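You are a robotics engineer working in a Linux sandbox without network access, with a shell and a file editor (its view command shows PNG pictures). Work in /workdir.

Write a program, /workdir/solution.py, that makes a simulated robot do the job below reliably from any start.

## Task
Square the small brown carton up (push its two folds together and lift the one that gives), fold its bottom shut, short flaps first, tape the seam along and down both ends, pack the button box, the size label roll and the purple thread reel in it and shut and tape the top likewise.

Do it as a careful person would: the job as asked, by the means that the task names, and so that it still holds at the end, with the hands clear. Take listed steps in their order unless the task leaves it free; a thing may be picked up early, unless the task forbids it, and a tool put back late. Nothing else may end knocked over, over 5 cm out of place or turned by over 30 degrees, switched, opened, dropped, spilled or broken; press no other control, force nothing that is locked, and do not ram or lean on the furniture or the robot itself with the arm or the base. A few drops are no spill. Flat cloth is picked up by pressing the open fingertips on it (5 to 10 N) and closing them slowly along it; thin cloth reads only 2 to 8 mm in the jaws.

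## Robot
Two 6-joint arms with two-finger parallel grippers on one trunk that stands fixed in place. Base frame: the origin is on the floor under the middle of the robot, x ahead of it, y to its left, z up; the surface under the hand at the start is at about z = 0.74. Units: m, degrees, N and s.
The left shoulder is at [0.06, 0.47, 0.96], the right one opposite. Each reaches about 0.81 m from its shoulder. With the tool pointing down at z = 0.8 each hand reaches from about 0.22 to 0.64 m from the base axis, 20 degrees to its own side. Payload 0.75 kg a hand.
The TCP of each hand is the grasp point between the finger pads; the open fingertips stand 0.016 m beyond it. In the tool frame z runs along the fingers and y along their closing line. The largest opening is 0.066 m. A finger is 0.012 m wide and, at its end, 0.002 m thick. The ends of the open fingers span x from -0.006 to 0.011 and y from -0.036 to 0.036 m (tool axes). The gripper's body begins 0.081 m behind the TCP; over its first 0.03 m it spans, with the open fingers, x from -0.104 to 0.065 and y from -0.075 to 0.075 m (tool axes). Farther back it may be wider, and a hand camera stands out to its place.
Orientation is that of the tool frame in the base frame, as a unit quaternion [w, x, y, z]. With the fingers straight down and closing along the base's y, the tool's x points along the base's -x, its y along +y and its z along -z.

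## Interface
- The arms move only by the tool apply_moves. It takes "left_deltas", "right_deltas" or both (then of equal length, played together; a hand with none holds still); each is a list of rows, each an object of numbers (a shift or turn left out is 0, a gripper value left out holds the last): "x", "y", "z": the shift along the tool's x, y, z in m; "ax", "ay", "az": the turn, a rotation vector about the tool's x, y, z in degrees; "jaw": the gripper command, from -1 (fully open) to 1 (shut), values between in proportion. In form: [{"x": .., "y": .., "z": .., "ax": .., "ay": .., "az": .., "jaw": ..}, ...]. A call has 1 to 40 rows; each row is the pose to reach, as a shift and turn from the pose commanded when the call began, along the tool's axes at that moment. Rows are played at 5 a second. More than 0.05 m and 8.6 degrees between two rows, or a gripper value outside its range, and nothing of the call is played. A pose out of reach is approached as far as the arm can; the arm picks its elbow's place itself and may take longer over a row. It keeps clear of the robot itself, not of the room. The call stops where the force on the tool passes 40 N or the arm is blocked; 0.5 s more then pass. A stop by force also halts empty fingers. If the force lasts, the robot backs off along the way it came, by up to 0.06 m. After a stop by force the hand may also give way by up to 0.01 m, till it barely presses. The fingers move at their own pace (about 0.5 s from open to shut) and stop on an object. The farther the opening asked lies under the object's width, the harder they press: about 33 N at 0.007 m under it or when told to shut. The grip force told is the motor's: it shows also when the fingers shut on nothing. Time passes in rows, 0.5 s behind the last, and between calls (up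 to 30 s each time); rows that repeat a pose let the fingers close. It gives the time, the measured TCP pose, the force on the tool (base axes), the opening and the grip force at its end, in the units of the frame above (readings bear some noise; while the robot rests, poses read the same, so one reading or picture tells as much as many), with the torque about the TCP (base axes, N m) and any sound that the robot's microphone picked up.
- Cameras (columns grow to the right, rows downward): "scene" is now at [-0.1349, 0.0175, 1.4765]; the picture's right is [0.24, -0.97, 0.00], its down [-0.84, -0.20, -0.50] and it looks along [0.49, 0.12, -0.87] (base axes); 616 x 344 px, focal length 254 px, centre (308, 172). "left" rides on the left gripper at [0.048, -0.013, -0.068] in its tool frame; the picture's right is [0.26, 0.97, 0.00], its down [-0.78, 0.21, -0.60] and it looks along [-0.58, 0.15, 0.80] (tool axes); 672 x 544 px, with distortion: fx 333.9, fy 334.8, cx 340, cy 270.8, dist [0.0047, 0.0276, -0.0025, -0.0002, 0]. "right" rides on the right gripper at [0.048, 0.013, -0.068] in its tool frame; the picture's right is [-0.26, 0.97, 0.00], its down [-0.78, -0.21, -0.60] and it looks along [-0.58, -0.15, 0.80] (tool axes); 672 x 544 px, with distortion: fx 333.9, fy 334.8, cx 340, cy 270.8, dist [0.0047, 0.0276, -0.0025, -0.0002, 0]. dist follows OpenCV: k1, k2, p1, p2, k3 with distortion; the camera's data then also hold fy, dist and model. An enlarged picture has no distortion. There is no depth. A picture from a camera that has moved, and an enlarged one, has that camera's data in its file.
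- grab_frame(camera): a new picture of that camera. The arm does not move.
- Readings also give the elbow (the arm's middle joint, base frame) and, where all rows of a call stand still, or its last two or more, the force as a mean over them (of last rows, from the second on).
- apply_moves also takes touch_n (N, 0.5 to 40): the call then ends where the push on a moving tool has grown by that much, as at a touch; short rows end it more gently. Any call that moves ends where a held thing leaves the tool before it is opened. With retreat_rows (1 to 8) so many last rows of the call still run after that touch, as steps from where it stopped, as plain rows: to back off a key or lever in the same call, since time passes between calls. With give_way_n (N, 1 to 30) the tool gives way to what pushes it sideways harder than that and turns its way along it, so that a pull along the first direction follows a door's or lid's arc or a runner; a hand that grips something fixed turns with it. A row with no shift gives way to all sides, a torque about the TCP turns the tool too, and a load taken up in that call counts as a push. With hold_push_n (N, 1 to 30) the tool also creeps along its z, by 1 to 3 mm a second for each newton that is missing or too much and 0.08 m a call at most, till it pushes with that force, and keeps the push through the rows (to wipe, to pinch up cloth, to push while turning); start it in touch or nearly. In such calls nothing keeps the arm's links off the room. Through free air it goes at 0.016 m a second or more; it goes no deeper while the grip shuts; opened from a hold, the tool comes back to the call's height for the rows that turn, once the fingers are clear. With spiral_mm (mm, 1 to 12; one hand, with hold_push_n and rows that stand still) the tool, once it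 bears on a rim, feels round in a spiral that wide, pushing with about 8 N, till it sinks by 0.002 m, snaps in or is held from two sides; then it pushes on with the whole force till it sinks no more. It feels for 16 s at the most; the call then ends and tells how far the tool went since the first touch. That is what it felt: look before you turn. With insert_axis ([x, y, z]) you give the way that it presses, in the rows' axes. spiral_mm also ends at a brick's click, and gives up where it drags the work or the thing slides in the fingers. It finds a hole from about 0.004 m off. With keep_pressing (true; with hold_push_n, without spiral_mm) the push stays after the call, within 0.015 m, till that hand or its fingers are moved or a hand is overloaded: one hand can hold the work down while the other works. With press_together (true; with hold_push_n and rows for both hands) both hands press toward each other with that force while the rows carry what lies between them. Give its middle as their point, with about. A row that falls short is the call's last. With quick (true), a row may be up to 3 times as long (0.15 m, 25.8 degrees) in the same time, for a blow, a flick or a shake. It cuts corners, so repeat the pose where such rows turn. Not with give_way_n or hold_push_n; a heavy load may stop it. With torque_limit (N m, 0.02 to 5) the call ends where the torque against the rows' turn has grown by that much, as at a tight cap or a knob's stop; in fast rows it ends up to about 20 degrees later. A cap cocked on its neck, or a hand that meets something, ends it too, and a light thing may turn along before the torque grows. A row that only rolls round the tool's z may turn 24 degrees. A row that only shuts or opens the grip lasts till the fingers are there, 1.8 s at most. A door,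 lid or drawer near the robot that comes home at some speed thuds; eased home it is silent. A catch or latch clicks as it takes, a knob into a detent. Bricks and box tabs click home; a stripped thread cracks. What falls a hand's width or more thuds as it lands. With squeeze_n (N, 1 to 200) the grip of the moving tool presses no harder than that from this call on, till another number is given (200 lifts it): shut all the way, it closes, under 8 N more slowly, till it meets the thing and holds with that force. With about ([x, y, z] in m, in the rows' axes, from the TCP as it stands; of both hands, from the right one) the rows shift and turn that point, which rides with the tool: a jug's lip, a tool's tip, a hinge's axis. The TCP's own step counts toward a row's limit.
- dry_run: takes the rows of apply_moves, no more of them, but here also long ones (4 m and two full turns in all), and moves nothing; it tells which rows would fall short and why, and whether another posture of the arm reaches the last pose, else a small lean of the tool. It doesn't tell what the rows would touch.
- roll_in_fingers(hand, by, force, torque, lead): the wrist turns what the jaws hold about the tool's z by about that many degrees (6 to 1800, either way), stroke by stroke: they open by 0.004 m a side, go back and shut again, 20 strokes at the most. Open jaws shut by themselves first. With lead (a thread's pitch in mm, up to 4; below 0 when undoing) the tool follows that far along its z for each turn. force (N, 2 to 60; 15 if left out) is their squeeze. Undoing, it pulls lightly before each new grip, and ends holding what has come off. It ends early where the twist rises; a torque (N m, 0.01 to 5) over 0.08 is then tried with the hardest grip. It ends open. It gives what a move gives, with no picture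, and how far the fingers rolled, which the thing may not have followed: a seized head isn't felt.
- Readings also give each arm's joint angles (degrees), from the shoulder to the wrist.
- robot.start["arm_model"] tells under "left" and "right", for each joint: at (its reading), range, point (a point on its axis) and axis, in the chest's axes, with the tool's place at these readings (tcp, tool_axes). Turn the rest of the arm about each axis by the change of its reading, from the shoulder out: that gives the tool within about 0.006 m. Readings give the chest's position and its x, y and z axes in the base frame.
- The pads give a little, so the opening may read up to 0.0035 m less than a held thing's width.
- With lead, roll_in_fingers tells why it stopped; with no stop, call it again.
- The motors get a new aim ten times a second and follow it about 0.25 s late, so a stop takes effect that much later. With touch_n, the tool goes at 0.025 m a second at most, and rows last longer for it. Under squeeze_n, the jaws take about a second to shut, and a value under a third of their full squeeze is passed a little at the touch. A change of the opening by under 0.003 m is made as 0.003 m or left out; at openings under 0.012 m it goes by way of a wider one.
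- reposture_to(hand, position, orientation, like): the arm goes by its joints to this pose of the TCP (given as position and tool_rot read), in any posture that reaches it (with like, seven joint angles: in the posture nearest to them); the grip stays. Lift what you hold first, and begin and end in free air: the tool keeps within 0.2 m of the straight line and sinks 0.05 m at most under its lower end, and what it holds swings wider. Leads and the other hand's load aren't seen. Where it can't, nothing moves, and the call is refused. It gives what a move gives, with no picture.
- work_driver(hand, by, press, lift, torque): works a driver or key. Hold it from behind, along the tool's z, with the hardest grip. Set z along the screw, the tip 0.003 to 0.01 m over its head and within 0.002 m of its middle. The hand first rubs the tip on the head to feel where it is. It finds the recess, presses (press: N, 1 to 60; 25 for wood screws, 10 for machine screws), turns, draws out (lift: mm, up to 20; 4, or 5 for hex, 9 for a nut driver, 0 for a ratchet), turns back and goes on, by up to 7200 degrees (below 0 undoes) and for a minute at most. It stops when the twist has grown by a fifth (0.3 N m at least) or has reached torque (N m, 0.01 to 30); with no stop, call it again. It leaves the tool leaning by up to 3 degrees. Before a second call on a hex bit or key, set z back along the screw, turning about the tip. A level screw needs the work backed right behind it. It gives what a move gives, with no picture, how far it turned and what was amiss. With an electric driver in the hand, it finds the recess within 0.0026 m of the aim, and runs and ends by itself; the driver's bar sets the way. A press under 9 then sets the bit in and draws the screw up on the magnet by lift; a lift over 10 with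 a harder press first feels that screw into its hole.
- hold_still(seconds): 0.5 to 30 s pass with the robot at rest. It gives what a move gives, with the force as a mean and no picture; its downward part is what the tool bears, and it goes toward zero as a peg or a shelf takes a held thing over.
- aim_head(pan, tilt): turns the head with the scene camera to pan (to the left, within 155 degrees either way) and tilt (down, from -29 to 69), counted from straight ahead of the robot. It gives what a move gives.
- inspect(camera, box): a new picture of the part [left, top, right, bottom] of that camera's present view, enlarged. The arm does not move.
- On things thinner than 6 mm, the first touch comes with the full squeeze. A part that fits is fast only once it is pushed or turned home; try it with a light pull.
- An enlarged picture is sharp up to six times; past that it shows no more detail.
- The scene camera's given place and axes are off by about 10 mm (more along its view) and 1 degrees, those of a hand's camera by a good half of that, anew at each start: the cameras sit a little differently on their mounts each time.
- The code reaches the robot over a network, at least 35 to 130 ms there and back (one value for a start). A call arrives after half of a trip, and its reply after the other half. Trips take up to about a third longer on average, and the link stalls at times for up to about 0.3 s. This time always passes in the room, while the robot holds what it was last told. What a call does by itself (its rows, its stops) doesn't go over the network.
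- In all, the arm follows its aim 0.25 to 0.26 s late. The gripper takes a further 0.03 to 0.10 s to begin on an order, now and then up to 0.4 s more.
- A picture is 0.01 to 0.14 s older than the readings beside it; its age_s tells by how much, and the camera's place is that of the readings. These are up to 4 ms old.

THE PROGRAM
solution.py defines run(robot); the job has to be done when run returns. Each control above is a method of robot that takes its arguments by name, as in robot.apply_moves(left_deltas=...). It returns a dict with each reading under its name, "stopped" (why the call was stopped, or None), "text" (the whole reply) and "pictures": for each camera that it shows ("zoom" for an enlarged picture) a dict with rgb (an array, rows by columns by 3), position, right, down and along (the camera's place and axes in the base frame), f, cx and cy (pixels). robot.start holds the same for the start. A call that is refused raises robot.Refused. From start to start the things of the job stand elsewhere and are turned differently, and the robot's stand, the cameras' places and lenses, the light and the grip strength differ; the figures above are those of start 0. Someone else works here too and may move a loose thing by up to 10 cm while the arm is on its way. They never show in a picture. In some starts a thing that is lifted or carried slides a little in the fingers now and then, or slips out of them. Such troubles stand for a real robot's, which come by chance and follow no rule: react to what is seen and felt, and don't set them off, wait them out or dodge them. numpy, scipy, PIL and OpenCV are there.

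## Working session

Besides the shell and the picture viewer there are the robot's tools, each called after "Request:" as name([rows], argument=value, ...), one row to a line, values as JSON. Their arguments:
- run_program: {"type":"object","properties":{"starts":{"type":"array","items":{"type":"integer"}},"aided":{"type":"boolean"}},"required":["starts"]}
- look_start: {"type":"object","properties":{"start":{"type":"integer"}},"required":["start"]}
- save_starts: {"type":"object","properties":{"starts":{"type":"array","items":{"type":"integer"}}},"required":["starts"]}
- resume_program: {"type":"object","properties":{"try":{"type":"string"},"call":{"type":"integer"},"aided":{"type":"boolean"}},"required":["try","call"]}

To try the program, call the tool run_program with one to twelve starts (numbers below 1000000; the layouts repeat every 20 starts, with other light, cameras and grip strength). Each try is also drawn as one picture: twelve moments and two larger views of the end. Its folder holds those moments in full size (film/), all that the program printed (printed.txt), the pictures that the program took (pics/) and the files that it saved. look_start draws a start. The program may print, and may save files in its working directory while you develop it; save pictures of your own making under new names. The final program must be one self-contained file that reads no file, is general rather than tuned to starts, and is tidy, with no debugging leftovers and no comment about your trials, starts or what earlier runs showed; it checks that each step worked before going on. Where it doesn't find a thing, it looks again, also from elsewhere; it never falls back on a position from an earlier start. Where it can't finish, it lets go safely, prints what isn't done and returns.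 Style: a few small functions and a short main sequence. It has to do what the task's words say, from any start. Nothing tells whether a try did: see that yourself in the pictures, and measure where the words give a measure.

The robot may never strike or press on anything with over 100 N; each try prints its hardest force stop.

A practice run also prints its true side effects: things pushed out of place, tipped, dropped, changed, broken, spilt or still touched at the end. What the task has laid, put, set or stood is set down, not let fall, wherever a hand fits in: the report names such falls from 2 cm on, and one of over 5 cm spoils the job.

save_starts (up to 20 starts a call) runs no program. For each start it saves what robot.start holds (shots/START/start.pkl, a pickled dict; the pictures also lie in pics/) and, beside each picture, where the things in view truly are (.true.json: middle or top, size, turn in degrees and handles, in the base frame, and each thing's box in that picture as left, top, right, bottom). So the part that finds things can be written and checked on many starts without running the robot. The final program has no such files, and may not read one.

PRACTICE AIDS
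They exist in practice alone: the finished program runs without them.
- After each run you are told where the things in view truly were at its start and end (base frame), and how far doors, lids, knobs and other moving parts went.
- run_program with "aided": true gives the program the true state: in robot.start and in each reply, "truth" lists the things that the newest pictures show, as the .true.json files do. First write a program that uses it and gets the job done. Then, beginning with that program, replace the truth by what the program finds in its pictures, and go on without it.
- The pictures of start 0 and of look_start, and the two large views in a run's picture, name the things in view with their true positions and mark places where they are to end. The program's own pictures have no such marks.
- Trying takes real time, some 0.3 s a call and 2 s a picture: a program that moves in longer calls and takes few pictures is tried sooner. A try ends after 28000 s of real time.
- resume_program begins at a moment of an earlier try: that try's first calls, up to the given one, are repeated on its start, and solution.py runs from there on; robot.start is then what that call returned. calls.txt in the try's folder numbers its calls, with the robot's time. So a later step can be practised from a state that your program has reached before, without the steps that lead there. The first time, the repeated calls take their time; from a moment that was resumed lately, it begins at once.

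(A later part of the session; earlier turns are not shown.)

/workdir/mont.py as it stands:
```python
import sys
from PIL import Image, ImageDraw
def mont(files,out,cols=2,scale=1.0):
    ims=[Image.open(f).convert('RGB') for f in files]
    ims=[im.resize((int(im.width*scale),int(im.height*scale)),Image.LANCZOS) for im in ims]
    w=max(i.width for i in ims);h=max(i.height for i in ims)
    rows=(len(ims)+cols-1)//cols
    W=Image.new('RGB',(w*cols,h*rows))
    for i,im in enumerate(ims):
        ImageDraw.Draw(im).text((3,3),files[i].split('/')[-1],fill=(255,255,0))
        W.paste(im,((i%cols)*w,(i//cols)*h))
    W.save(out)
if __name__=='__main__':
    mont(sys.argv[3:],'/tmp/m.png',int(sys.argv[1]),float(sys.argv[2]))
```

```bash
cd /workdir && cat src/e_shut.py && cat dev/x2.py dev/zdbg.py
```

```text
# ---------------------------------------------------------------- folding

def bending_path(hinge, inward, upright, lean, fold):
    """The hand first leans over with the pinched flap, then opens and presses it on with the outer fingertip."""
    axis = np.cross(Z, inward)
    # fold, lean, jaw and how far below the flap the hand aims
    keys = [(0, 0, 0, 0.002), (lean, lean, 0, 0.01), (lean + 4, lean, 0.008, 0.01), (lean + 17, lean - 6, 0.04, 0.009), (fold, 0, 0.04, 0.005)]
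    stages = np.vstack([np.linspace(a, b, count + 1)[1:] for a, b, count in zip(keys, keys[1:], (11, 1, 4, 10))])
    return [(hinge + rot(axis, a) @ (0.043 * Z - 0.0015 * inward) - load * Z + rot(axis, b) @ inward * jaw / 2, rot(axis, b) @ upright, jaw)
            for a, b, jaw, load in stages]


def bend_flap(rig, hinge, inward, lean, fold):
    arm = rig.right
    upright = max((frame(-Z, k * inward) for k in (1, -1)), key=lambda R: arm.margin(bending_path(hinge, inward, R, 25, fold)))
    path = max((bending_path(hinge, inward, upright, lean - less, fold) for less in (0, 3, 6, 9)), key=lambda way: min(0, arm.margin(way)))
    rig.travel({arm: (hinge + 0.1 * Z, upright, 0.045)})
    arm.move(hinge + 0.043 * Z, step=0.012)
    rig.settle(arm)
    arm.grip(SHUT, slowly=True)
    arm.follow(path, step=0.01, turn=6)


def fold_short_flap(rig, side):
    """Bends a short flap in and creases it against its wall, so that it stays down."""
    arm, box = rig.right, see_box(rig)
    hinge, inward = box.wall(side, 0)
    hinge = hinge + 0.015 * box.axes[1]
    bend_flap(rig, hinge, inward, 58, 115)
    arm.shift(0.06 * Z, step=0.008)
    astride = hinge + 0.012 * inward
    arm.move(astride + 0.045 * Z, jaw=OPEN)
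    rig.settle(arm)
    arm.move(astride - 0.034 * Z, step=0.008)
    rig.settle(arm)
    arm.grip(0.03, slowly=True)
    rig.wait(30)
    arm.grip(0.05, slowly=True)
    arm.shift(0.07 * Z, step=0.004)
    rig.carton = box.with_flap('short_flaps', side, 90)
    rig.park(arm, clear=box.rim + FLAP + 0.03)


def fold_short_flaps(rig):
    for side in (-1, 1):
        fold_short_flap(rig, side)


def fold_long_flap(rig, side):
    box = see_box(rig)
    bend_flap(rig, *box.wall(0, side), 40, 105)
    rig.wait(15)
    rig.right.shift(0.08 * Z, step=0.005)
    rig.carton = box.with_flap('long_flaps', side, 55)
    rig.park(rig.right, clear=box.rim + FLAP + 0.03)


def fold_long_flaps(rig):
    for side in (1, -1):
        fold_long_flap(rig, side)


# ---------------------------------------------------------------- taping

GUN_GRIP = np.array([0.0583, 0, 0.0107]), frame(sin(40) * X - cos(40) * Z, -Y)
ROLLER = GUN_GRIP[1].T @ (np.array([0.2345, -0.031, 0.029]) - GUN_GRIP[0])
GUN_HULL = (np.vstack([cylinder(0.051, (0, 0.058), 0.128, 0.028), cylinder(0.0125, (0, 0.058), 0.2345, -0.031),
                       cuboid((-0.06,), (-0.011, 0.011), (0.011, 0.047))]) - GUN_GRIP[0]) @ GUN_GRIP[1]


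def gun_grip(gun):
    return gun.point(*GUN_GRIP[0]), rot(Z, gun.yaw) @ GUN_GRIP[1]


def gun_pose(box, along, above_rim, pitch):
    """The hand's pose that puts the gun's roller at a place on the seam's line, with the gun pitched down."""
    u, v = box.axes
    nose = cos(pitch) * u - sin(pitch) * Z
    R = np.column_stack([nose, np.cross(-v, nose), -v]) @ GUN_GRIP[1]
    return box.point(along, 0, above_rim) - R @ ROLLER, R


def gun_aloft(rig):
    """The pose by way of which the gun is carried to the carton and back."""
    return gun_pose(Box(np.array([0.45, rig.gun.middle[1], TABLE]), SEAM_YAW), 0, 0.05, 65)


def take_gun(rig):
    arm = rig.right
    locate(rig, rig.gun)
    p, R = gun_grip(rig.gun)
    rig.travel({arm: (p + 0.08 * Z, R, OPEN)})
    arm.move(p, step=0.012)
    rig.settle(arm)
    arm.grip(SHUT, slowly=True)
    arm.hull = np.vstack([HAND_HULL, GUN_HULL])
    arm.move(p + 0.08 * Z, step=0.012)
    if not 0.016 < arm.reading('width') < 0.028:
        raise Failed('the tape gun was not picked up')
    rig.travel({arm: gun_aloft(rig)})


def put_gun_back(rig):
    arm = rig.right
    p, R = gun_grip(rig.gun)
    arm.move(*gun_aloft(rig))
    rig.travel({arm: (p + 0.08 * Z, R)})
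    arm.move(p + 0.03 * Z, step=0.015)
    rig.settle(arm)
    arm.move(p, step=0.004)
    arm.grip(OPEN, slowly=True)
    arm.hull = HAND_HULL
    arm.shift(0.08 * Z, step=0.015)
    rig.park(arm, clear=0)


def hold_down(rig, tip, R, jaw):
    """Presses the left fingertips on the carton's top."""
    rig.travel({rig.left: (tip + 0.065 * Z, R, jaw)})
    rig.settle(rig.left)
    rig.left.move(tip - 0.022 * Z, step=0.004)


def let_up(rig):
    rig.left.shift(0.07 * Z, step=0.005)
    rig.left.shift(0.12 * heading(115))


def tape_seam(rig):
    arm, box = rig.right, see_box(rig, free_flaps=True)

    def roll(*places, step=0.004):
        arm.follow([gun_pose(box, *place) for place in places], step=step, turn=2.5)

    hold_down(rig, box.point(-0.055, 0, 0.006), aim(-80, 38), OPEN)
    box = rig.carton = replace(box, long_flaps=(90, 90))
    arm.move(*gun_pose(box, 0.128, 0.05, 80))
    roll((0.128, -0.048, 85), step=0.012)
    rig.settle(arm, point=ROLLER)
    roll((0.09, -0.048, 85))
    roll((0.09, -0.008, 88))
    roll((0.098, 0.014, 90), (0.08, 0.014, 90), (0.06, 0.005, 92))
    roll((-0.01, 0.005, 100))
    let_up(rig)
    roll((-0.005, 0.005, 45))
    hold_down(rig, box.point(0.062, 0.005, 0.006), aim(-92, 24), SHUT)
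    roll((-0.102, 0.005, 42))
    roll((-0.108, -0.003, 42), (-0.104, -0.014, 42), (-0.09, -0.02, 42), step=0.003)
    roll((-0.087, -0.033, 42), (-0.087, -0.053, 42))
    roll((-0.112, -0.053, 42), (-0.115, -0.07, 48), (-0.115, -0.07, 58), (-0.118, -0.07, 70))
    let_up(rig)
    rig.park(rig.left, clear=0)
    roll((-0.14, -0.06, 70), (-0.14, 0.06, 65), step=0.012)


# ---------------------------------------------------------------- turning over

def turn_over(rig):
    """Takes the carton between the open jaws of both hands, by two opposite corners, and rolls it over."""
    box, arms = see_box(rig), (rig.left, rig.right)
    u, v = box.axes
    axis, half_diagonal = unit(u - v), (box.corner(1, -1) - box.corner(-1, 1)) / 2
    turn = -86 - yaw_of(axis)

    def poses(middle, gap, turned=0.0, roll=0.0):
        M, pitch = rot(Z, turned) @ rot(axis, roll), 37 * cos(roll)
        return {arm: (middle + arm.side * M @ ((0.033 - 0.006 * abs(sin(pitch))) * axis - half_diagonal - gap * unit(half_diagonal)),
                      M @ aim(yaw_of(arm.side * axis), pitch) @ rot(Z, 180), OPEN) for arm in arms}

    def go(stages, **options):
        return rig.move({arm: [poses(*stage)[arm] for stage in stages] for arm in arms}, **options)

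    start, aloft = at_height(box.middle, WALL_MIDDLE - 0.018), np.array([0.42, -0.12, 0.95])
    end = at_height(box.middle, RIM_ON_BOTTOM - HEIGHT / 2 + 0.018)
    rig.travel(poses(start + 0.14 * Z, 0.04))
    go([(start, 0.04)], step=0.015)
    rig.settle(*arms)
    go([(start, -0.014)], step=0.004)
    go([(start + 0.09 * Z, -0.014), (aloft, -0.014, turn)], step=0.01)
    go([(aloft, -0.014, turn, roll) for roll in np.linspace(0, 180, 38)])
    go([(end + 0.09 * Z, -0.014, turn, 180), (end - 0.004 * Z, -0.014, turn, 180)], step=0.006)
    go([(end, 0.045, turn, 180)], step=0.005)
    rig.carton = Box(box.middle, box.yaw + turn - 90, 180 - box.angle, RIM_ON_BOTTOM)
    rig.park(*arms)
TEST = [survey, calibrate, find_everything, open_and_stand, square_up, set_in_place, fold_short_flaps, fold_long_flaps, take_gun, tape_seam, put_gun_back, turn_over,
        set_in_place, fold_short_flaps, fold_long_flaps, take_gun, tape_seam, put_gun_back]
def run(robot): run_steps(robot, TEST)

# ================= debug layer
import builtins, pickle, base64, zlib, os, traceback, time
np.set_printoptions(suppress=True, linewidth=200, precision=3)
_log = open('log.txt', 'w'); _rd = open('reads.pkl', 'wb'); _T = {}; G = [None]
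def log(*a): builtins.print(*a, file=_log, flush=True)
def mm(v): return '(' + ' '.join('%d' % round(1000 * x) for x in v) + ')'
_call = Rig.call
def _logged(self, name, **kw):
    try: r = _call(self, name, **kw)
    except self.robot.Refused as e:
        log('  REFUSED', name, str(e)[:200]); raise
    self.n = getattr(self, 'n', 0) + 1
    new = {t['name'].replace('small brown carton', 'c').strip(): t for t in (r.get('truth') or [])}; _T.update(new)
    pickle.dump((self.n, {k: v for k, v in r.items() if k not in ('pictures', 'arm_model')}, dict(_T), name, self.camera_error, self.colour_gain, self.left.offsets.copy(), self.right.offsets.copy()), _rd); _rd.flush()
    if r.get('heard'): log('  #%d heard' % self.n, r['heard'])
    if r.get('stopped') and 'touch_n' not in kw: log('  #%d STOP' % self.n, str(r['stopped'])[:120])
    if 'out of reach' in r.get('text', ''): log('  #%d SHORT' % self.n, [l for l in r['text'].split('\n') if 'out of reach' in l][0][:200])
    return r
Rig.call = _logged
def show(tag, *arms):
    rig = G[0]; s = '#%d %s' % (rig.n, tag)
    for a in arms:
        s += ' |%s %s e%s F%s w%.1f' % (a.name[0].upper(), mm(a.where()), mm(a.where() - a.p), mm(np.array(a.reading('ft_force')) / 1000), 1000 * a.reading('width'))
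    log(s)
def tr():
    c = _T.get('c')
    if not c: return
    s = 'true %s yaw %s tilt %s z %s;' % (mm(c['centre']), c['yaw'], c['tilt'], c['foot_top_z'])
    s += ' '.join('%s=%s' % (''.join(w[0] if w not in ('back', 'bottom') else w[:2] for w in k.split()[1:]), v['now']) for k, v in sorted(_T.items()) if 'now' in v and k.startswith('c ') and abs(v['now']) > 0.5)
    log('    ', s)
def true_box():
    c = np.array(_T['c']['centre']); b = np.array(_T['c back wall']['centre'])
    return (c + b) / 2, _T['c']['yaw'], _T['c left wall']['now']
def snap(point=None, half=0.28):
    rig = G[0]; c = rig.carton
    rig.look(point if point is not None else (c.point(0.16, 0, 0.04) if isinstance(c, Flat) else c.point(0)), half); tr()
def checkpoint(rig, k):
    d = {key: v for key, v in vars(rig).items() if key not in ('robot', 'last', 'left', 'right')}
    d['scene'] = dict(rig.scene, rgb=np.zeros((344, 616, 3), np.uint8))
    def plain(v):
        if isinstance(v, list): return [plain(x) for x in v]
        return ('@', type(v).__name__, {a: plain(b) for a, b in vars(v).items()}) if hasattr(v, '__dataclass_fields__') else v
    arms = [{key: v for key, v in vars(a).items() if key != 'rig'} for a in (rig.left, rig.right)]
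    blob = base64.b64encode(zlib.compress(pickle.dumps(({key: plain(v) for key, v in d.items()}, arms, dict(_T))))).decode()
    with open('ck.txt', 'a') as f: f.write('%s %d %s\n' % (k, rig.n, blob))
def begin(robot):
    robot.start.setdefault('pictures', {}).setdefault('scene', None)
    rig = G[0] = Rig(robot); rig.n = 0
    if 'RESUME' not in globals(): return rig, 0
    d, arms, T = pickle.loads(zlib.decompress(base64.b64decode(RESUME[1]))); _T.update(T)
    def rich(v):
        if isinstance(v, list): return [rich(x) for x in v]
        if isinstance(v, tuple) and len(v) == 3 and isinstance(v[0], str) and v[0] == '@':
            o = object.__new__(globals()[v[1]]); vars(o).update({a: rich(b) for a, b in v[2].items()}); return o
        return v
    vars(rig).update({k: rich(v) for k, v in d.items()})
    for a, s in zip((rig.left, rig.right), arms): vars(a).update(s)
    return rig, RESUME[0]
def run_steps(robot, steps):
    rig, first = begin(robot)
    try:
        for k, step in enumerate(steps):
            if k < first: continue
            checkpoint(rig, k); log('== %d %s #%d t=%.0f' % (k, step.__name__, rig.n, rig.last['clock']))
            step(rig); tr()
        checkpoint(rig, len(steps)); log('== end #%d t=%.0f' % (rig.n, rig.last['clock']))
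    except Exception:
        log(traceback.format_exc()[-900:]); tr()
    rig.wait(0.5)
def watch(name, after):
    f = globals()[name]
    def g(*a, **k):
        r = f(*a, **k); after(r, *a, **k); return r
    g.__name__ = name; globals()[name] = g
def _flat(r, *a, **k):
    if 'c' in _T: log('    flat', mm(r.point(0.095)[:2]), 'yaw %.1f' % r.yaw, 'err', mm((r.point(0.095) - _T['c']['centre'])[:2]), '%.1f' % (r.yaw - _T['c']['yaw']))
watch('see_flat', _flat)
watch('fit_calibration', lambda r, rig, *a: log('    cal', r.count(rig.left), r.count(rig.right), mm(rig.camera_error[:3]), np.degrees(rig.camera_error[3:]).round(1), 'L', rig.left.offsets.round(1), 'R', rig.right.offsets.round(1)) if a[1] < 0.02 else 0)
_N = {'the thread reel': 'purple thread reel', 'the label roll': 'size label roll', 'the button box': 'button box', 'the tape gun': 'red tape gun'}
def _thing(r, rig, th):
    t = _T.get(_N[th.name])
    log('    %s %s %.0f' % (th.name, mm(th.middle[:2]), th.yaw), 'err ' + mm((th.middle - (t['handles'][0] if 'handles' in t else t['centre']))[:2]) if t else '')
watch('locate', _thing)
import sys
_tf = open('trace.txt', 'w')
def truth_line():
    c = _T.get('c')
    if not c: return ''
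    s = '%s y%.0f t%.0f z%s ' % (mm(c['centre']), c['yaw'], c['tilt'], mm(c['foot_top_z']))
    return s + ' '.join('%s=%.0f' % (''.join(w[0] if w not in ('back', 'bottom') else w[:2] for w in k.split()[1:]), v['now']) for k, v in sorted(_T.items()) if 'now' in v and k.startswith('c ') and abs(v['now']) > 2 and 'back wall' not in k and 'right wall' not in k)
_call2 = Rig.call
def _traced(self, name, **kw):
    r = _call2(self, name, **kw)
    f = sys._getframe(1); names = []
    while f and f.f_code.co_name != 'run_steps':
        if f.f_code.co_name not in ('g', '<lambda>', '<genexpr>', '<listcomp>', 'move', 'follow', 'shift'): names.append('%s%d' % (f.f_code.co_name[:9], f.f_lineno) if len(names) else f.f_code.co_name[:9] + str(f.f_lineno))
        f = f.f_back
    s = '#%d t%.0f %s' % (self.n, self.last['clock'], '<'.join(names[:2]))
    for a in (self.left, self.right):
        if a.name + '_deltas' in kw: s += ' |%s %s e%s F%s w%.0f' % (a.name[0].upper(), mm(a.where()), mm(a.where() - a.p), mm(np.array(a.reading('ft_force')) / 1000), 1000 * a.reading('width'))
    t = truth_line()
    if t != getattr(_traced, 'old', ''): s += ' || ' + t; _traced.old = t
    if r.get('heard'): s += ' HEARD ' + str(r['heard'])
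    if r.get('stopped'): s += ' STOP ' + ('touch' if 'touch_n' in kw else str(r['stopped'])[:90])
    builtins.print(s, file=_tf, flush=True)
    return r
Rig.call = _traced
def _box(r, *a, **k):
    if 'c back wall' in _T:
        c, yaw, ang = true_box()
        log('    box #%d' % G[0].n, mm(r.middle[:2]), 'yaw %.1f angle %.1f flaps %s' % (r.yaw, r.angle, np.round(r.long_flaps)), 'err', mm((r.middle - c)[:2]), '%.1f' % wrap(r.yaw - yaw, 180), 'true angle', ang)
watch('see_box', _box)
watch('see_lifted', lambda r, *a: (log('    opened %.0f tilt %.0f' % (r.opening, r.tilt), truth_line()), _flat(r)))
```

```bash
cd /workdir && cat src/b_see.py
```

```text
# ---------------------------------------------------------------- seeing

CARD_COLOUR = np.array([180.0, 143.0, 98.0])


class View:
    """A picture with its camera put right and its colours balanced on the carton's brown."""

    def __init__(self, picture, camera_error, colour_gain):
        self.picture = picture
        self.f, self.middle = picture['f'], np.array([picture['cx'], picture['cy']]) - 0.5
        self.place(camera_error)
        self.rgb = cv2.GaussianBlur(np.asarray(picture['rgb'], np.float32), (0, 0), 1.0) * np.float32(colour_gain)
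        self.hue, self.sat, self.val = cv2.split(cv2.cvtColor(self.rgb / 255, cv2.COLOR_RGB2HSV))
        self.tape = self.colour(15, 36, 0.62) & (self.val > 0.25)
        self.card = self.colour(18, 42, 0.33) & (self.val > 0.12)
        self.white = (self.sat < 0.3) & (self.val > 0.5) & (self.rgb[..., 0] > 0.95 * self.rgb[..., 2])
        amber = self.colour(34, 62, 0.4) & (self.val > 0.4)
        self.masks = {'tape': self.tape, 'white': self.white, 'amber': amber, 'red': self.colour(-20, 13, 0.5),
                      'pale': self.white | self.colour(34, 70, 0.2), 'blue': self.colour(200, 240, 0.4),
                      'purple': self.colour(255, 325, 0.3)}
        self.robot = ~self.card & (self.sat < 0.45) & ((self.val < 0.28) | (self.val < 0.42) & (self.sat < 0.12))

    def place(self, camera_error):
        self.origin = np.array(self.picture['position']) + camera_error[:3]
        self.axes = Rotation.from_rotvec(camera_error[3:]).apply([self.picture[k] for k in ('right', 'down', 'along')])

    def colour(self, low_hue, high_hue, least_saturation):
        return ((self.hue - low_hue) % 360 < high_hue - low_hue) & (self.sat > least_saturation)

    def project(self, points):
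        local = (points - self.origin) @ self.axes.T
        return self.middle + self.f * local[..., :2] / local[..., 2:]

    def ground(self, pixels, z):
        """The points at a height that these pixels show."""
        rays = (np.asarray(pixels) - self.middle) / self.f @ self.axes[:2] + self.axes[2]
        return self.origin + rays * (z - self.origin[2]) / rays[..., 2:]

    def outline(self, solids):
        """The mask of the pixels that some convex solids, given by their corners, cover."""
        mask = np.zeros(self.val.shape, np.uint8)
        for corners in solids:
            cv2.fillConvexPoly(mask, cv2.convexHull((16 * self.project(corners)).astype(np.int32)), 1, cv2.LINE_8, 4)
        return mask

    def votes(self, mask):
        """1 for a pixel of the mask, 0 where the robot may hide it, else -1."""
        return np.where(mask, 1, np.where(self.robot, 0, -1)).astype(np.float32)

    def support(self, solids, votes):
        mask = self.outline(solids)
        return cv2.mean(votes, mask)[0] * cv2.countNonZero(mask)

    def share(self, solids, mask):
        """The part of the solids' outline that the mask fills, of all that the robot does not hide."""
        shown = (self.outline(solids) > 0) & (mask | ~self.robot)
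        return float((mask & shown).sum() / max(1, shown.sum()))

    def blobs(self, mask, least_area, z):
        """The patches of a mask that are no smaller than an area in m2, as points at a height, the largest first."""
        count, labels, stats, _ = cv2.connectedComponentsWithStats(cv2.medianBlur(mask.astype(np.uint8), 3))
        areas = stats[:, cv2.CC_STAT_AREA] * ((self.origin[2] - z) / self.axes[2, 2] / self.f) ** 2
        return [self.ground(np.argwhere(labels == k)[:, ::-1], z) for k in np.argsort(-areas) if k and areas[k] > least_area]


def climb(score, start, steps, rounds=5):
    """The parameters of the nearest peak of a score, by a pattern search with shrinking steps."""
    x, steps = np.array(start, float), np.array(steps, float)
    best = score(x)
    for _ in range(rounds):
        for _ in range(25):
            before = x
            for change in (*np.diag(steps), *np.diag(-steps), None):
                trial = 2 * x - before if change is None else x + change
                value = score(trial)
                if value > best:
                    x, best = trial, value
            if x is before:
                break
        steps /= 2
    return x


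def slide(score, start, steps):
    """Like climb, for a score whose peak is a slanting ridge."""
    x = np.zeros(len(start))
    for size in (1, 0.5, -0.3):
        simplex = x + size * np.vstack([0 * x, np.eye(len(x))])
        x = minimize(lambda k: -score(start + k * steps), x, method='Nelder-Mead',
                     options={'initial_simplex': simplex, 'xatol': 0.03, 'fatol': np.inf}).x
    return start + x * steps


def placed(solids, x, y, yaw=0.0):
    turn = rot(Z, yaw).T
    return [corners @ turn + [x, y, TABLE] for corners in solids]


def long_axis(points):
    """The yaw of the longer side of the least rectangle round some points."""
    _, (a, b), angle = cv2.minAreaRect(np.float32(points[:, :2] * 1000))
    return angle if a > b else angle + 90

# the carton, hinge to hinge
LENGTH, WIDTH, HEIGHT, FLAP, BOARD = 0.19, 0.129, 0.096, 0.066, 0.0035
EDGE = HEIGHT / 2 + FLAP
RIM_ON_FLAPS, RIM_ON_BOTTOM = TABLE + FLAP + HEIGHT, TABLE + BOARD + HEIGHT


def lying_carton(opening=2.0, tilt=0.0):
    """The carton's boards as it lies: x from its left fold, opened by an angle and tilted about that fold."""
    front, side = (size * np.array([cos(a), 0, sin(a)]) for size, a in ((LENGTH, tilt), (WIDTH, tilt + opening)))
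    solids = []
    for start, along, upper in ((0 * X, front, -1), (front, side, -1), (0 * X, side, 1), (side, front, 1)):
        axes = np.array([unit(along), Y, upper * np.cross(unit(along), Y)])
        reach = EDGE if along is front else EDGE - 0.004
        for inset, half in ((0, HEIGHT / 2), (0.003, reach)):
            solids.append(start + BOARD * Z + cuboid((inset, norm(along) - inset), (-half, half), (0, BOARD)) @ axes)
    return solids


@dataclass
class Flat:
    """The lying carton: the middle of its left fold, the yaw toward its right fold, and how far it is opened and tilted."""
    fold: np.ndarray
    yaw: float
    opening: float = 2.0
    tilt: float = 0.0

    @property
    def axes(self):
        return heading(self.yaw), heading(self.yaw + 90)

    def point(self, along, across=0.0, up=0.0):
        return self.fold + rot(Z, self.yaw) @ [along, across, up]

    def solids(self):
        return placed(lying_carton(self.opening, self.tilt), *self.fold[:2], self.yaw)


def fit_flat(view, guess, lifted=False):
    def model(k):
        return Flat(at_height(k, TABLE), *k[2:])

    votes = view.votes(view.card & ~view.tape)
    start, steps = [*guess.fold[:2], guess.yaw, guess.opening, guess.tilt], [0.008, 0.008, 2, 4, 2]
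    size = 5 if lifted else 3
    return model(climb(lambda k: view.support(model(k).solids(), votes), start[:size], steps[:size]))


def find_flat(view):
    """The flat carton in a picture, or None."""
    for points in view.blobs(view.card & ~view.tape, 0.02, TABLE + 0.008):
        yaw = wrap(long_axis(points) + 90, 180) - 90
        flat = fit_flat(view, Flat(points.mean(0) - (LENGTH + WIDTH) / 2 * heading(yaw), yaw))
        if view.share(flat.solids(), view.card) > 0.9:
            return flat
    return None


@dataclass
class Box:
    """The standing carton: its middle on the table, the yaw of its seam, the angle between its walls,
    the height of its rim, and how far its upper flaps are folded in (the right or near one first)."""
    middle: np.ndarray
    yaw: float
    angle: float = 90.0
    rim: float = RIM_ON_FLAPS
    long_flaps: tuple = (0.0, 0.0)
    short_flaps: tuple = (0.0, 0.0)

    @property
    def axes(self):
        return heading(self.yaw), heading(self.yaw + 90)

    def point(self, along, across=0.0, above_rim=0.0):
        return at_height(self.middle, self.rim) + rot(Z, self.yaw) @ [along, across, above_rim]

    def with_flap(self, kind, side, fold):
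        return replace(self, **{kind: tuple(fold if k == side else old for k, old in zip((-1, 1), getattr(self, kind)))})

    def corner(self, along, across):
        """The outer top corner on the side that two signs give."""
        return self.point(along * LENGTH / 2, across * BOARD) + across * WIDTH / 2 * heading(self.yaw + self.angle) \
            + along * BOARD / 2 * heading(self.yaw + self.angle - 90)

    def wall(self, along, across):
        """The middle of the flap hinge on the side that one sign gives, and the direction into the carton there."""
        if along:
            return self.point(along * LENGTH / 2, 0, -0.004), -along * heading(self.yaw + self.angle - 90)
        return self.point(0, across * BOARD / 2) + across * WIDTH / 2 * heading(self.yaw + self.angle), -across * self.axes[1]

    def solids(self):
        corners = [self.corner(*signs) for signs in product((-1, 1), repeat=2)]
        solids = [np.array(corners + [at_height(c, TABLE) for c in corners])]
        for side, long, short in zip((-1, 1), self.long_flaps, self.short_flaps):
            for ends, inward, fold, drop in (([self.corner(k, side) for k in (-1, 1)], self.yaw + 90, long, 0),
                                             ([self.corner(side, k) for k in (-1, 1)], self.yaw + self.angle - 90, short, 0.004)):
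                hinge = np.array(ends) + 0.004 * unit(ends[1] - ends[0]) * [[1], [-1]] - drop * Z
                solids.append(np.vstack([hinge, hinge + FLAP * (cos(fold) * Z - sin(fold) * side * heading(inward))]))
        return solids


def fit_box(view, guess, free_flaps=False):
    def model(k):
        flaps = {'long_flaps': tuple(k[4:])} if free_flaps else {}
        return replace(guess, middle=at_height(k, TABLE), yaw=k[2], angle=k[3], **flaps)

    votes = view.votes(view.card) - view.white
    start, steps = [*guess.middle[:2], guess.yaw, guess.angle, *guess.long_flaps], [0.012, 0.012, 5, 5, 10, 10]
    size = 6 if free_flaps else 4
    return model(slide(lambda k: view.support(model(k).solids(), votes), start[:size], steps[:size]))


FINGERS = np.vstack([cuboid((-0.004, 0.004), (-0.001, 0.001), (0,)), cuboid((-0.021, 0.021), (-0.014, 0.014), (-0.04,))])


def find_fingertip(view, p, R, within):
    """The pixel of the shut fingertips that are expected at a pose, or None."""
    scale = view.f / ((p - view.origin) @ view.axes[2])
    size, pad = int(0.022 * scale), int(within * scale)
    expected = view.project(p)
    x, y = np.round(expected).astype(int)
    if not (size <= x < view.val.shape[1] - size and size <= y < view.val.shape[0] - size):
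        return None
    wedge = view.outline([p + FINGERS @ R.T])[y - size:y + size + 1, x - size:x + size + 1] > 0
    disc = np.hypot(*np.mgrid[-size:size + 1, -size:size + 1]) <= size
    template = np.float32(disc * np.where(wedge, 1, -1) / disc.sum())
    dark = np.pad(np.float32(2 * np.clip((0.42 - view.val) / 0.16, 0, 1) * (view.sat < 0.45) - 1), pad)
    match = cv2.matchTemplate(dark[y - size:y + size + 2 * pad + 1, x - size:x + size + 2 * pad + 1], template, cv2.TM_CCORR)
    _, best, _, place = cv2.minMaxLoc(match)
    return expected + place - pad if best > 0.75 else None



@dataclass
class Thing:
    """A loose thing: its parts, each with its colour and the colour that it covers, and where it was last seen."""
    name: str
    height: float
    width: float
    parts: list
    middle: np.ndarray = None
    yaw: float = 0.0

    def point(self, along=0.0, across=0.0, up=0.0):
        return self.middle + rot(Z, self.yaw) @ [along, across, up]


def reel():
    return Thing('the thread reel', 0.058, 0.044, [(cylinder(0.0205, (0.004, 0.056)), 'purple', None),
                                                   (cylinder(0.022, (0.055, 0.058)), 'pale', 'purple')])


def label_roll():
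    return Thing('the label roll', 0.03, 0.05, [(cylinder(0.0115, (0.03,)), 'amber', 'white'),
                                                (cylinder(0.025, (0, 0.03)), 'white', None)])


def button_box():
    return Thing('the button box', 0.032, 0.048, [(cuboid((-0.0375, 0.0375), (-0.024, 0.024), (0, 0.032)), 'blue', None),
                                                  (cuboid((-0.031, 0.031), (-0.018, 0.018), (0.032,)), 'white', 'blue')])


def tape_gun():
    return Thing('the tape gun', 0.047, 0.022, [(cuboid((-0.06, 0.067), (-0.009, 0.009), (0.013, 0.045)), 'red', None),
                                                (cylinder(0.0505, (0.004, 0.054), 0.128, 0.0275), 'tape', None),
                                                (cylinder(0.036, (0.053,), 0.128, 0.0275), 'red', 'tape')])


def find_thing(view, thing):
    """Notes where a picture shows the thing best; tells whether it shows it at all."""
    def score(k):
        return sum(view.support(placed([solid], *k), vote) for (solid, _, _), vote in zip(thing.parts, votes))

    def agreement(k):
        masks = [view.outline(placed([solid], *k)) > 0 for solid, _, _ in thing.parts]
        covered = sum((mask for mask, part in zip(masks, thing.parts) if part[2]), 0 * masks[0]) > 0
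        shown = [mask if under else mask & ~covered for mask, (_, _, under) in zip(masks, thing.parts)]
        return min((mask & view.masks[part[1]]).sum() / max(1, mask.sum()) for mask, part in zip(shown, thing.parts))

    votes = [view.votes(view.masks[colour]) - (view.votes(view.masks[under]) if under else 0) for _, colour, under in thing.parts]
    first, colour, _ = thing.parts[0]
    fits = [climb(score, [*points.mean(0)[:2], wrap(long_axis(points), 180)], [0.005, 0.005, 4])
            for points in view.blobs(view.masks[colour], 1.2e-4, TABLE + first[:, 2].mean())[:12]]
    best = max(fits, key=agreement, default=None)
    if best is None or agreement(best) < 0.45:
        return False
    thing.middle, thing.yaw = at_height(best, TABLE), best[2]
    return True


def leaflet_front(view):
    """The x of the foot of the leaflet that stands behind the work."""
    for points in view.blobs(view.white, 0.01, TABLE)[:1]:
        bands = np.round(points[:, 1] / 0.02)
        return float(np.percentile([points[bands == k, 0].min() for k in np.unique(bands)], 25))
    return None
```

```bash
cd /workdir && cat src/c_cal.py src/d_square.py
```

```text
# ---------------------------------------------------------------- calibration

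# fingertip position, yaw and pitch of the left hand, then of the right one
CALIBRATION_POSES = [((0.35, 0.08, 0.89), -90, 12, (0.33, -0.31, 0.89), 90, 12),
                     ((0.39, -0.03, 0.89), -90, 25, (0.37, -0.32, 0.88), 62, 25),
                     ((0.33, -0.05, 0.84), -90, 45, (0.43, -0.18, 0.84), 90, 40),
                     ((0.40, 0.00, 0.84), -120, 55, (0.30, -0.15, 0.83), 120, 55),
                     ((0.42, 0.07, 0.85), -120, 60, (0.39, -0.14, 0.83), 145, 55),
                     ((0.27, 0.07, 0.90), -120, 55, (0.37, -0.31, 0.90), 150, 70),
                     ((0.27, 0.06, 0.94), -150, 12, (0.26, -0.24, 0.97), 150, 55)]
CAMERA_SPREAD = [0.013, 0.01, 0.013, 0.018, 0.018, 0.018]
JOINT_SPREAD = [1.5, 0.8, 1.0, 4.0, 1.5]
PANS = (-15, -35, 10)


def survey(rig):
    """Parks the arms, balances the colours and finds the flat carton, turning the head if need be."""
    rig.park(rig.left, rig.right)
    for pan in PANS:
        view = rig.overview(pan)
        for points in view.blobs(view.colour(20, 44, 0.28) & (view.val > 0.3), 0.03, TABLE)[:3]:
            columns, rows = np.round(view.project(points)).astype(int).T
            rig.colour_gain = CARD_COLOUR / np.median(view.rgb[rows, columns], axis=0)
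            rig.carton = find_flat(View(view.picture, rig.camera_error, rig.colour_gain))
            if rig.carton:
                return
        rig.colour_gain = np.ones(3)
    raise Failed('the carton was not found')


def fold_pixels(view, flat):
    """The pixels of the flat carton's two folds; their true distance tells how far off the camera is."""
    solids, votes = lying_carton(), view.votes(view.card & ~view.tape)
    x, y, yaw, stretch, _ = climb(lambda k: view.support(placed([s * [k[3], k[4], 1] for s in solids], *k[:3]), votes),
                                  [*flat.fold[:2], flat.yaw, 1, 1], [0.004, 0.004, 1, 0.012, 0.012])
    return view.project(np.array([x, y, TABLE + 0.007]) + np.outer([0, stretch * (LENGTH + WIDTH)], heading(yaw)))


def fit_calibration(rig, shots, within, ruler):
    """Fits the camera's error and the joint offsets to the fingertips that lie near where they are expected."""
    def apply(k):
        rig.camera_error, rig.left.offsets[:5], rig.right.offsets[:5] = k[:6], k[6:11], k[11:]
        for view in [ruler[0]] + [shot[0] for shot in shots]:
            view.place(rig.camera_error)

    def misses(k):
        apply(k * spread)
        tips = [(view.project(arm.forward(q + arm.error(q))[0]) - pixel) / view.f / 0.0015 for view, arm, q, pixel in seen]
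        length = norm(np.diff(ruler[0].ground(ruler[1], TABLE + 0.007), axis=0))
        return np.concatenate([*tips, [(length - LENGTH - WIDTH) / 0.0015]])

    def softened(k):
        miss = misses(k)
        return np.concatenate([np.sign(miss) * np.sqrt(4 * np.log1p(miss ** 2 / 4)), k])

    spread = np.array(CAMERA_SPREAD + 2 * JOINT_SPREAD)
    seen = [(view, arm, q, find_fingertip(view, *arm.forward(q + arm.error(q)), within)) for view, arm, q in shots]
    seen = [shot for shot in seen if shot[3] is not None]
    rough = least_squares(lambda k: np.concatenate([misses(k) / 3, k]), np.zeros(16), loss='soft_l1').x
    miss = misses(least_squares(softened, rough).x)[:-1].reshape(-1, 2)
    return [arm for (_, arm, _, _), m in zip(seen, miss) if norm(m) < 3]


def calibrate(rig):
    """Shows the fingertips to the camera in several postures, so that hands and pictures agree."""
    view = rig.look(rig.carton.point(0.16), 0.28)
    ruler, shots = (view, fold_pixels(view, fit_flat(view, rig.carton))), []
    for nudge in (0 * Y, 0.03 * X - 0.04 * Y):
        for poses in CALIBRATION_POSES:
            goals = {arm: (nudge + p, aim(yaw, pitch), SHUT) for arm, (p, yaw, pitch) in ((rig.left, poses[:3]), (rig.right, poses[3:]))}
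            rig.travel(goals)
            view = rig.look((rig.left.p + rig.right.p) / 2, norm(rig.left.p - rig.right.p) / 2 + 0.12)
            shots += [(view, arm, arm.read_joints()) for arm in goals]
        rig.park(rig.left, rig.right, clear=0)
        fit_calibration(rig, shots, 0.06, ruler)
        agreed = fit_calibration(rig, shots, 0.012, ruler)
        if min(agreed.count(rig.left), agreed.count(rig.right)) >= 5:
            return
    raise Failed('the camera does not show the fingertips')



def locate(rig, thing):
    """Finds a thing where it was last seen, or else anywhere on the table, turning the head if need be."""
    if thing.middle is not None and find_thing(rig.look(thing.middle, 0.3), thing):
        return
    for pan in PANS:
        if find_thing(rig.overview(pan), thing):
            find_thing(rig.look(thing.middle, 0.3), thing)
            rig.turn_head(PANS[0])
            return
    raise Failed(f'{thing.name} was not found')


def see_flat(rig):
    """The flat carton as it lies now."""
    flat = find_flat(rig.look(rig.carton.point(0.16), 0.3)) or find_flat(rig.overview(PANS[0]))
    if not flat:
        raise Failed('the carton was lost from sight')
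    rig.carton = flat
    return flat


def see_lifted(rig, flat):
    """The lying carton, which may be opened or tilted."""
    view = rig.look(flat.point(0.16, 0, 0.05), 0.3)
    votes = view.votes(view.card & ~view.tape)
    fits = [fit_flat(view, replace(flat, opening=opening, tilt=tilt), lifted=True) for opening, tilt in ((48, 0), (22, 0), (2, 15))]
    return max(fits, key=lambda fit: view.support(fit.solids(), votes))


def see_box(rig, free_flaps=False):
    """The standing carton as it is now; it is sought farther round if it is not where it was."""
    for reach, half_width in ((0.03, 0.36), (0.12, 0.5)):
        old, view = rig.carton, rig.look(rig.carton.point(0, 0, -0.03), half_width)
        votes, shifts = view.votes(view.card) - view.white, np.arange(-reach, reach + 0.01, 0.03)

        def support(box):
            return view.support(box.solids(), votes)

        guesses = [max((replace(old, middle=old.middle + [x, y, 0], yaw=old.yaw + turn) for x, y in product(shifts, shifts)), key=support)
                   for turn in (0, -15, 15, -35, 35)]
        box = max((fit_box(view, guess, free_flaps) for guess in guesses), key=support)
        if view.share(box.solids(), view.card) > 0.87:
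            rig.carton = box
            return box
    raise Failed('the carton was lost from sight')


def find_everything(rig):
    view = rig.overview(PANS[0])
    rig.back = leaflet_front(view) or see_flat(rig).fold[0] + 0.15
    rig.gun, rig.goods = tape_gun(), [button_box(), reel(), label_roll()]
    for thing in [rig.gun] + rig.goods:
        find_thing(view, thing)
        locate(rig, thing)


# ---------------------------------------------------------------- squaring up

SEAM_YAW = -33
WALL_MIDDLE = RIM_ON_FLAPS - HEIGHT / 2


def pin(flat, height):
    """The left hand's pose just short of the ledge by which the lower board sticks out."""
    v = flat.axes[1]
    return flat.point(0.108, -EDGE - 0.008, height), rot(v, -28) @ frame(sin(27) * v - cos(27) * Z, v)


def flat_place(rig, flat):
    """The nearest place where the flat carton lies clear of the deck and the gun and in both hands' reach."""
    y = np.clip(flat.fold[1], max(-0.075, rig.gun.middle[1] + 0.473), 0.16)
    least_x = 0.41 - rig.left.deck_room(*pin(Flat(np.array([0.41, y, TABLE]), -90), 0.01))
    return Flat(np.array([np.clip(flat.point(0.16)[0], least_x + 0.004, 0.48), y, TABLE]), -90)


def drag_into_reach(rig):
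    """Drags the flat carton under pressed fingertips to where both hands can get at it."""
    for _ in range(5):
        flat = see_flat(rig)
        goal = flat_place(rig, flat)
        if norm(goal.fold - flat.fold) < 0.015 and abs(goal.yaw - flat.yaw) < 5 and rig.left.deck_room(*pin(flat, 0.01)) > 0:
            return
        ways = [(arm, [(f.point(along, 0, 0.025), aim(f.yaw + 90, 90)) for f in (flat, goal)])
                for along in (0.155, 0.2, 0.11) for arm in (rig.right, rig.left)]
        arm, ((start, R), (end, turned)) = max(ways, key=lambda way: min(8, way[0].margin(way[1])))
        rig.travel({arm: (start + 0.055 * Z, R, OPEN)})
        arm.move(start)
        rig.settle(arm)
        pressed = arm.feel() - 0.012
        arm.follow([(at_height(start, pressed),), (at_height(end, pressed), turned)], step=0.005, turn=1.5)
        arm.shift((end - arm.where()) * [1, 1, 0], step=0.003)
        arm.shift(0.04 * Z, step=0.005)
        rig.park(arm)
    raise Failed('the carton could not be brought into reach')


def lifter(flat, lower_tip, pitch, jaw=OPEN):
    """The right hand with its lower fingertip at a point, set to lift the carton's right fold."""
    (u, v), slant = flat.axes, np.interp(flat.fold[1], [-0.02, 0.11], [30, 10])
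    R = rot(v, -pitch) @ frame(sin(slant) * v - cos(slant) * u, Z)
    return lower_tip + jaw / 2 * R[:, 1], R, jaw


def lifter_arc(flat, angles):
    """The right hand's way round the crease between the two lower walls."""
    radii, pitches = np.interp(angles, [0, 60], [0.115, 0.106]), np.interp(angles, [15, 40], [38, 30])
    return [lifter(flat, flat.point(LENGTH + r * cos(a), -0.07, r * sin(a)), pitch) for a, r, pitch in zip(angles, radii, pitches)]


def lift_fold(rig, flat, pin_height):
    """The left hand pins the lower board by the ledge that sticks out; the right pushes its fold in and up."""
    left, right, (u, v) = rig.left, rig.right, flat.axes
    (ledge, R), beside = pin(flat, 0.02), lifter(flat, flat.point(LENGTH + WIDTH + 0.008, -0.07, 0.02), 38)
    ready = {left: (ledge, R, SHUT), right: beside}
    rig.travel({arm: (p + 0.1 * Z + 0.02 * v, R, jaw) for arm, (p, R, jaw) in ready.items()})
    rig.move({arm: [pose] for arm, pose in ready.items()}, step=0.02)
    rig.settle(left, right)
    floor = replace(flat, fold=flat.fold + (right.feel() - beside[0][2] + 0.02) * Z)
    ledge = at_height(ledge, left.feel() + pin_height)
    left.move(ledge + 0.016 * Z - 0.003 * v, R, step=0.005)
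    left.creep([ledge + ahead * v + up * Z for ahead, up in ((-0.002, 0.009), (0, 0.004), (0.003, 0.001), (0.006, 0), (0.01, 0), (0.014, -0.001))])
    left.follow([(left.p + 0.004 * v - 0.008 * Z,), (left.p + 0.008 * v - 0.024 * Z,)], step=0.002)
    right.follow(lifter_arc(floor, [0]), step=0.004)
    rig.move({right: lifter_arc(floor, np.linspace(2, 48, 24)), left: [(left.p + k * v,) for k in np.linspace(0, 0.012, 24)]})
    opened = see_lifted(rig, flat).opening > 35
    right.follow(lifter_arc(floor, np.linspace(48, 12 * opened, 14)))
    right.shift(0.05 * u + 0.015 * Z, step=0.01)
    left.follow([(left.p + 0.024 * Z - 0.016 * v,), (left.p + 0.04 * Z - 0.03 * v,), (left.p + 0.13 * Z - 0.03 * v,)], step=0.006)
    rig.park(left, right)
    return opened


def stand_up(rig, flat):
    """Pinches the right fold and stands the carton on its top flaps, its far end first so that it comes to stand level."""
    arm, (u, v) = rig.right, flat.axes
    diagonal = norm(LENGTH * X + WIDTH * heading(flat.opening))
    stages = [(diagonal + 0.02, 4, OPEN)] + [(diagonal - 0.028, a, OPEN) for a in np.linspace(4, 26, 10)]
    stages += [(diagonal - 0.028, 26, jaw) for jaw in np.linspace(0.06, 0, 10)]
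    path = [lifter(flat, flat.point(r * cos(a), 0, r * sin(a)), 41 - a / 2, jaw) for r, a, jaw in stages]
    rig.travel({arm: (path[0][0] + 0.08 * Z, *path[0][1:])})
    arm.move(path[0][0], step=0.015)
    rig.settle(arm, within=0.003)
    arm.follow(path, step=0.01)
    fold = np.array([min(0.45, rig.back - 0.145), min(flat.fold[1] - 0.02, max(rig.gun.middle[1] + 0.37, -0.04)), TABLE])
    if arm.reading('width') > 0.003:
        p, R, _ = lifter(flat, fold + 0.288 * u + 0.19 * Z, 0, SHUT)
        arm.move(p, R, step=0.015, turn=4)
        arm.move(R=rot(v, -5) @ rot(u, -90) @ R)
        arm.move(at_height(p, WALL_MIDDLE - 0.012), step=0.004)
    held = arm.reading('width') > 0.003
    arm.follow([(None, None, jaw) for jaw in np.arange(0.004, 0.036, 0.0032).repeat(2)] + [(None, None, OPEN)])
    arm.shift(0.06 * u + 0.01 * Z, step=0.01)
    rig.park(arm)
    if held:
        rig.carton = Box(fold + 0.157 * u, flat.yaw - 7, angle=13)
    return held


def open_and_stand(rig):
    for pin_height in (0.007, 0.0055, 0.009, 0.007, 0.0045):
        drag_into_reach(rig)
        if lift_fold(rig, rig.carton, pin_height) and stand_up(rig, see_lifted(rig, rig.carton)):
            return
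    raise Failed('the carton would not open')


def overbend(rig, box, angle):
    """Pushes the two folds together, with the flanks of the shut fingers, till the walls stand at an angle."""
    arms, folds = (rig.left, rig.right), [at_height(box.corner(k, k), WALL_MIDDLE) for k in (-1, 1)]
    line = unit(folds[1] - folds[0])
    flanks = {arm: np.array([0, -0.012 * arm.side, -0.025]) for arm in arms}

    def push(by, share=0.5, **options):
        rig.move({rig.left: [(rig.left.p + share * by * line,)], rig.right: [(rig.right.p - (1 - share) * by * line,)]}, **options)

    def excess():
        diagonal = norm(LENGTH * X + WIDTH * heading(angle)) + BOARD
        return norm(rig.left.where(flanks[rig.left]) - rig.right.where(flanks[rig.right])) - diagonal

    turns = {rig.left: aim(yaw_of(line) + 52, 25), rig.right: aim(yaw_of(line) + 138, 30)}
    rig.travel({arm: (fold - turns[arm] @ flanks[arm] - 0.025 * arm.side * line + 0.13 * Z, turns[arm], SHUT)
                for arm, fold in zip(arms, folds)})
    rig.move({arm: [(arm.p - 0.13 * Z,)] for arm in arms}, step=0.02)
    rig.settle(*arms)
    push(0.05, step=0.004)
    push(excess(), share=0.15, step=0.004)
    for _ in range(3):
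        push(np.clip(excess(), 0, 0.02), step=0.002)
    rig.wait(30)
    rig.carton = Box(at_height(sum(arm.where(flanks[arm]) for arm in arms) / 2, TABLE), yaw_of(line) - 37)
    push(-0.14, step=0.004)
    rig.park(*arms, clear=1.0)


def square_up(rig):
    angle = 128
    for _ in range(4):
        box = see_box(rig)
        if box.angle > 86:
            return
        overbend(rig, box, angle)
        angle += 3
    raise Failed('the carton would not stay square')


def carrying_paths(box, middle, turn):
    """The ways in which a hand that pinches one of the upright flaps can shift and turn the carton."""
    stages = [replace(box, middle=box.middle + k * (middle - box.middle), yaw=box.yaw + k * turn) for k in np.linspace(0, 1, 9)]
    for side, flip, lean in product(((1, 0), (-1, 0), (0, 1), (0, -1)), (1, -1), (0, -25, 25)):
        walls = [stage.wall(*side) for stage in stages]
        yield [(hinge + 0.03 * Z, rot(inward, lean) @ frame(-Z, flip * inward)) for hinge, inward in walls]


def work_spot(rig):
    """Where the carton is folded and taped: in the left hand's reach, off the leaflet, and beside the goods if may be."""
    x = np.clip(rig.back - 0.21, 0.375, 0.41)
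    beside_goods = min([thing.middle[1] - 0.17 for thing in rig.goods], default=0)
    return np.array([x, np.clip(beside_goods, 0.7 * x - 0.418, -0.11), TABLE])


def set_in_place(rig):
    """Turns the carton, by an upright flap, so that its seam runs as the tape gun needs it."""
    arm, spot = rig.right, work_spot(rig)
    for _ in range(4):
        box = see_box(rig)
        turn = wrap(SEAM_YAW - box.yaw, 180)
        if norm(spot - box.middle) < 0.015 and abs(turn) < 5:
            rig.carton = replace(box, yaw=SEAM_YAW - turn)
            return
        turns = [turn] + [turn - 180 * np.sign(turn)] * int(abs(turn) > 70)
        turn, path = max(((t, path) for t in turns for path in carrying_paths(box, spot, t)),
                         key=lambda way: min(arm.margin(way[1]), 25) + 40 * -way[1][0][1][2, 2])
        (p, R), end = path[0], path[-1][0]
        rig.travel({arm: (p + 0.08 * Z, R, 0.05)})
        arm.move(p, step=0.012)
        rig.settle(arm)
        arm.grip(SHUT, slowly=True)
        arm.follow([(p + 0.005 * Z, R) for p, R in path] + [(end,)], step=0.015, turn=4)
        arm.grip(0.045, slowly=True)
        arm.shift(0.07 * Z, step=0.015)
        rig.carton = replace(box, middle=spot, yaw=box.yaw + turn)
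        rig.park(arm)
    raise Failed('the carton could not be turned')
```

```bash
cd /workdir && cat dev/e24.py dev/e25.py | head -120; cat tr.sh lg.sh zs.sh; ls runs | tail -8
```

```text
def run(robot):
    g = resumed(robot)
    P = [0.40, -0.17, 0.9]; snap(g, P, 0.3)
    m, u, v = tube(g); top = m[2] + 0.05
    g.move(g.R, g.R.p + [0, -0.12, 0.03])
    RL = g.L.R; tl = tcp(m - 0.04*u - 0.035*v + 0.053*Z, RL)
    g.move(g.L, g.L.p + 0.02*Z); settle(g, g.L, tl + 0.06*Z, 1)
    for k in range(2):
        g.move(g.L, g.L.p - 0.04*Z, step=0.004); show(g, 'bars', arms='l'); snap(g, P, 0.25)
    G = rot(Z, 10); H = np.array([0.526, -0.456, 0.769]) + G @ [-0.0935, -0.018, 0]
    R0 = lean(G[:, 0], 45, G[:, 1]); p0 = H + G @ [0.048, 0, -0.006]
    g.move(g.R, jaw=-1); jgo(g, g.R, p0 + 0.14*Z, R0); g.move(g.R, p0 + 0.04*Z); settle(g, g.R, p0, step=0.01); show(g, 'at', q=True, arms='r')
    g.move(g.R, jaw=1); g.move(g.R, g.R.p + 0.25*Z, step=0.015)
    m, u, v = tube(g); c = m + 0.05*Z
    b = 1
    jgo(g, g.R, *gunpose(c + 0.135*u + 0.08*Z, u, 80), b); show(g, 'turned', q=True, arms='r'); snap(g, c + 0.05*u + 0.05*Z, 0.3); roller(g, m, u, top)
    g.move(g.R, *gunpose(c + 0.135*u - 0.045*Z, u, 92), step=0.01); show(g, 'beside', q=True, arms='r'); snap(g, c + 0.05*u + 0.05*Z, 0.3); roller(g, m, u, top)
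    flush(g)

def run(robot):
    g = resumed(robot)
    P = [0.42, -0.18, 0.9]; snap(g, P, 0.3)
    m, u, v = tube(g); top = m[2] + 0.05; c = m + 0.05*Z
    g.move(g.L, g.L.p - 0.025*Z, step=0.004); show(g, 'bars', arms='l'); carton(g.last)
    off = -0.013*u + 0.013*v + 0.015*Z
    def go(tag, *pts, **kw):
        g.play({g.R: [gunpose(c + s*u + z*Z + off, u, ph) for s, z, ph in pts]}, step=0.004, **kw); show(g, tag, arms='r'); snap(g, P, 0.2); roller(g, m, u, top)
    go('touch', (0.112, -0.05, 95))
    go('press', (0.092, -0.05, 95))
    go('up', (0.092, -0.01, 95))
    go('corner', (0.092, 0.005, 93), (0.08, 0.01, 90), (0.07, 0.003, 85))
    go('top', (0.01, 0.003, 70))
    g.look('left')
    go('lift', (0.01, 0.05, 70)); snap(g, P, 0.1)
    flush(g)
#!/bin/bash
# trace of a run: first last [run] [width]
d=$(ls -d /workdir/runs/${3:-}* | tail -1); awk -v a=$1 -v b=$2 '{n=substr($1,2)+0} n>=a && n<=b' $d/trace.txt | cut -c1-${4:-220}
#!/bin/bash
d=$(ls -d /workdir/runs/${1:-}* | tail -1); echo $d; uniq $d/log.txt | cut -c1-${2:-200}; tail -20 $d/printed.txt
#!/bin/bash
# montage of the zoom pictures of the last run: cols scale first last [pattern]
d=$(ls -d /workdir/runs/* | tail -1); rm -f /tmp/m.png
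python3 /workdir/mont.py $1 $2 $(ls $d/pics/*.png | grep -E "${5:-zoom}" | grep -v /000_ | sed -n "${3:-1},${4:-99}p")
049_start4
050_start3
051_start6
052_start6
053_start6
054_start6
055_start6
056_start6
```

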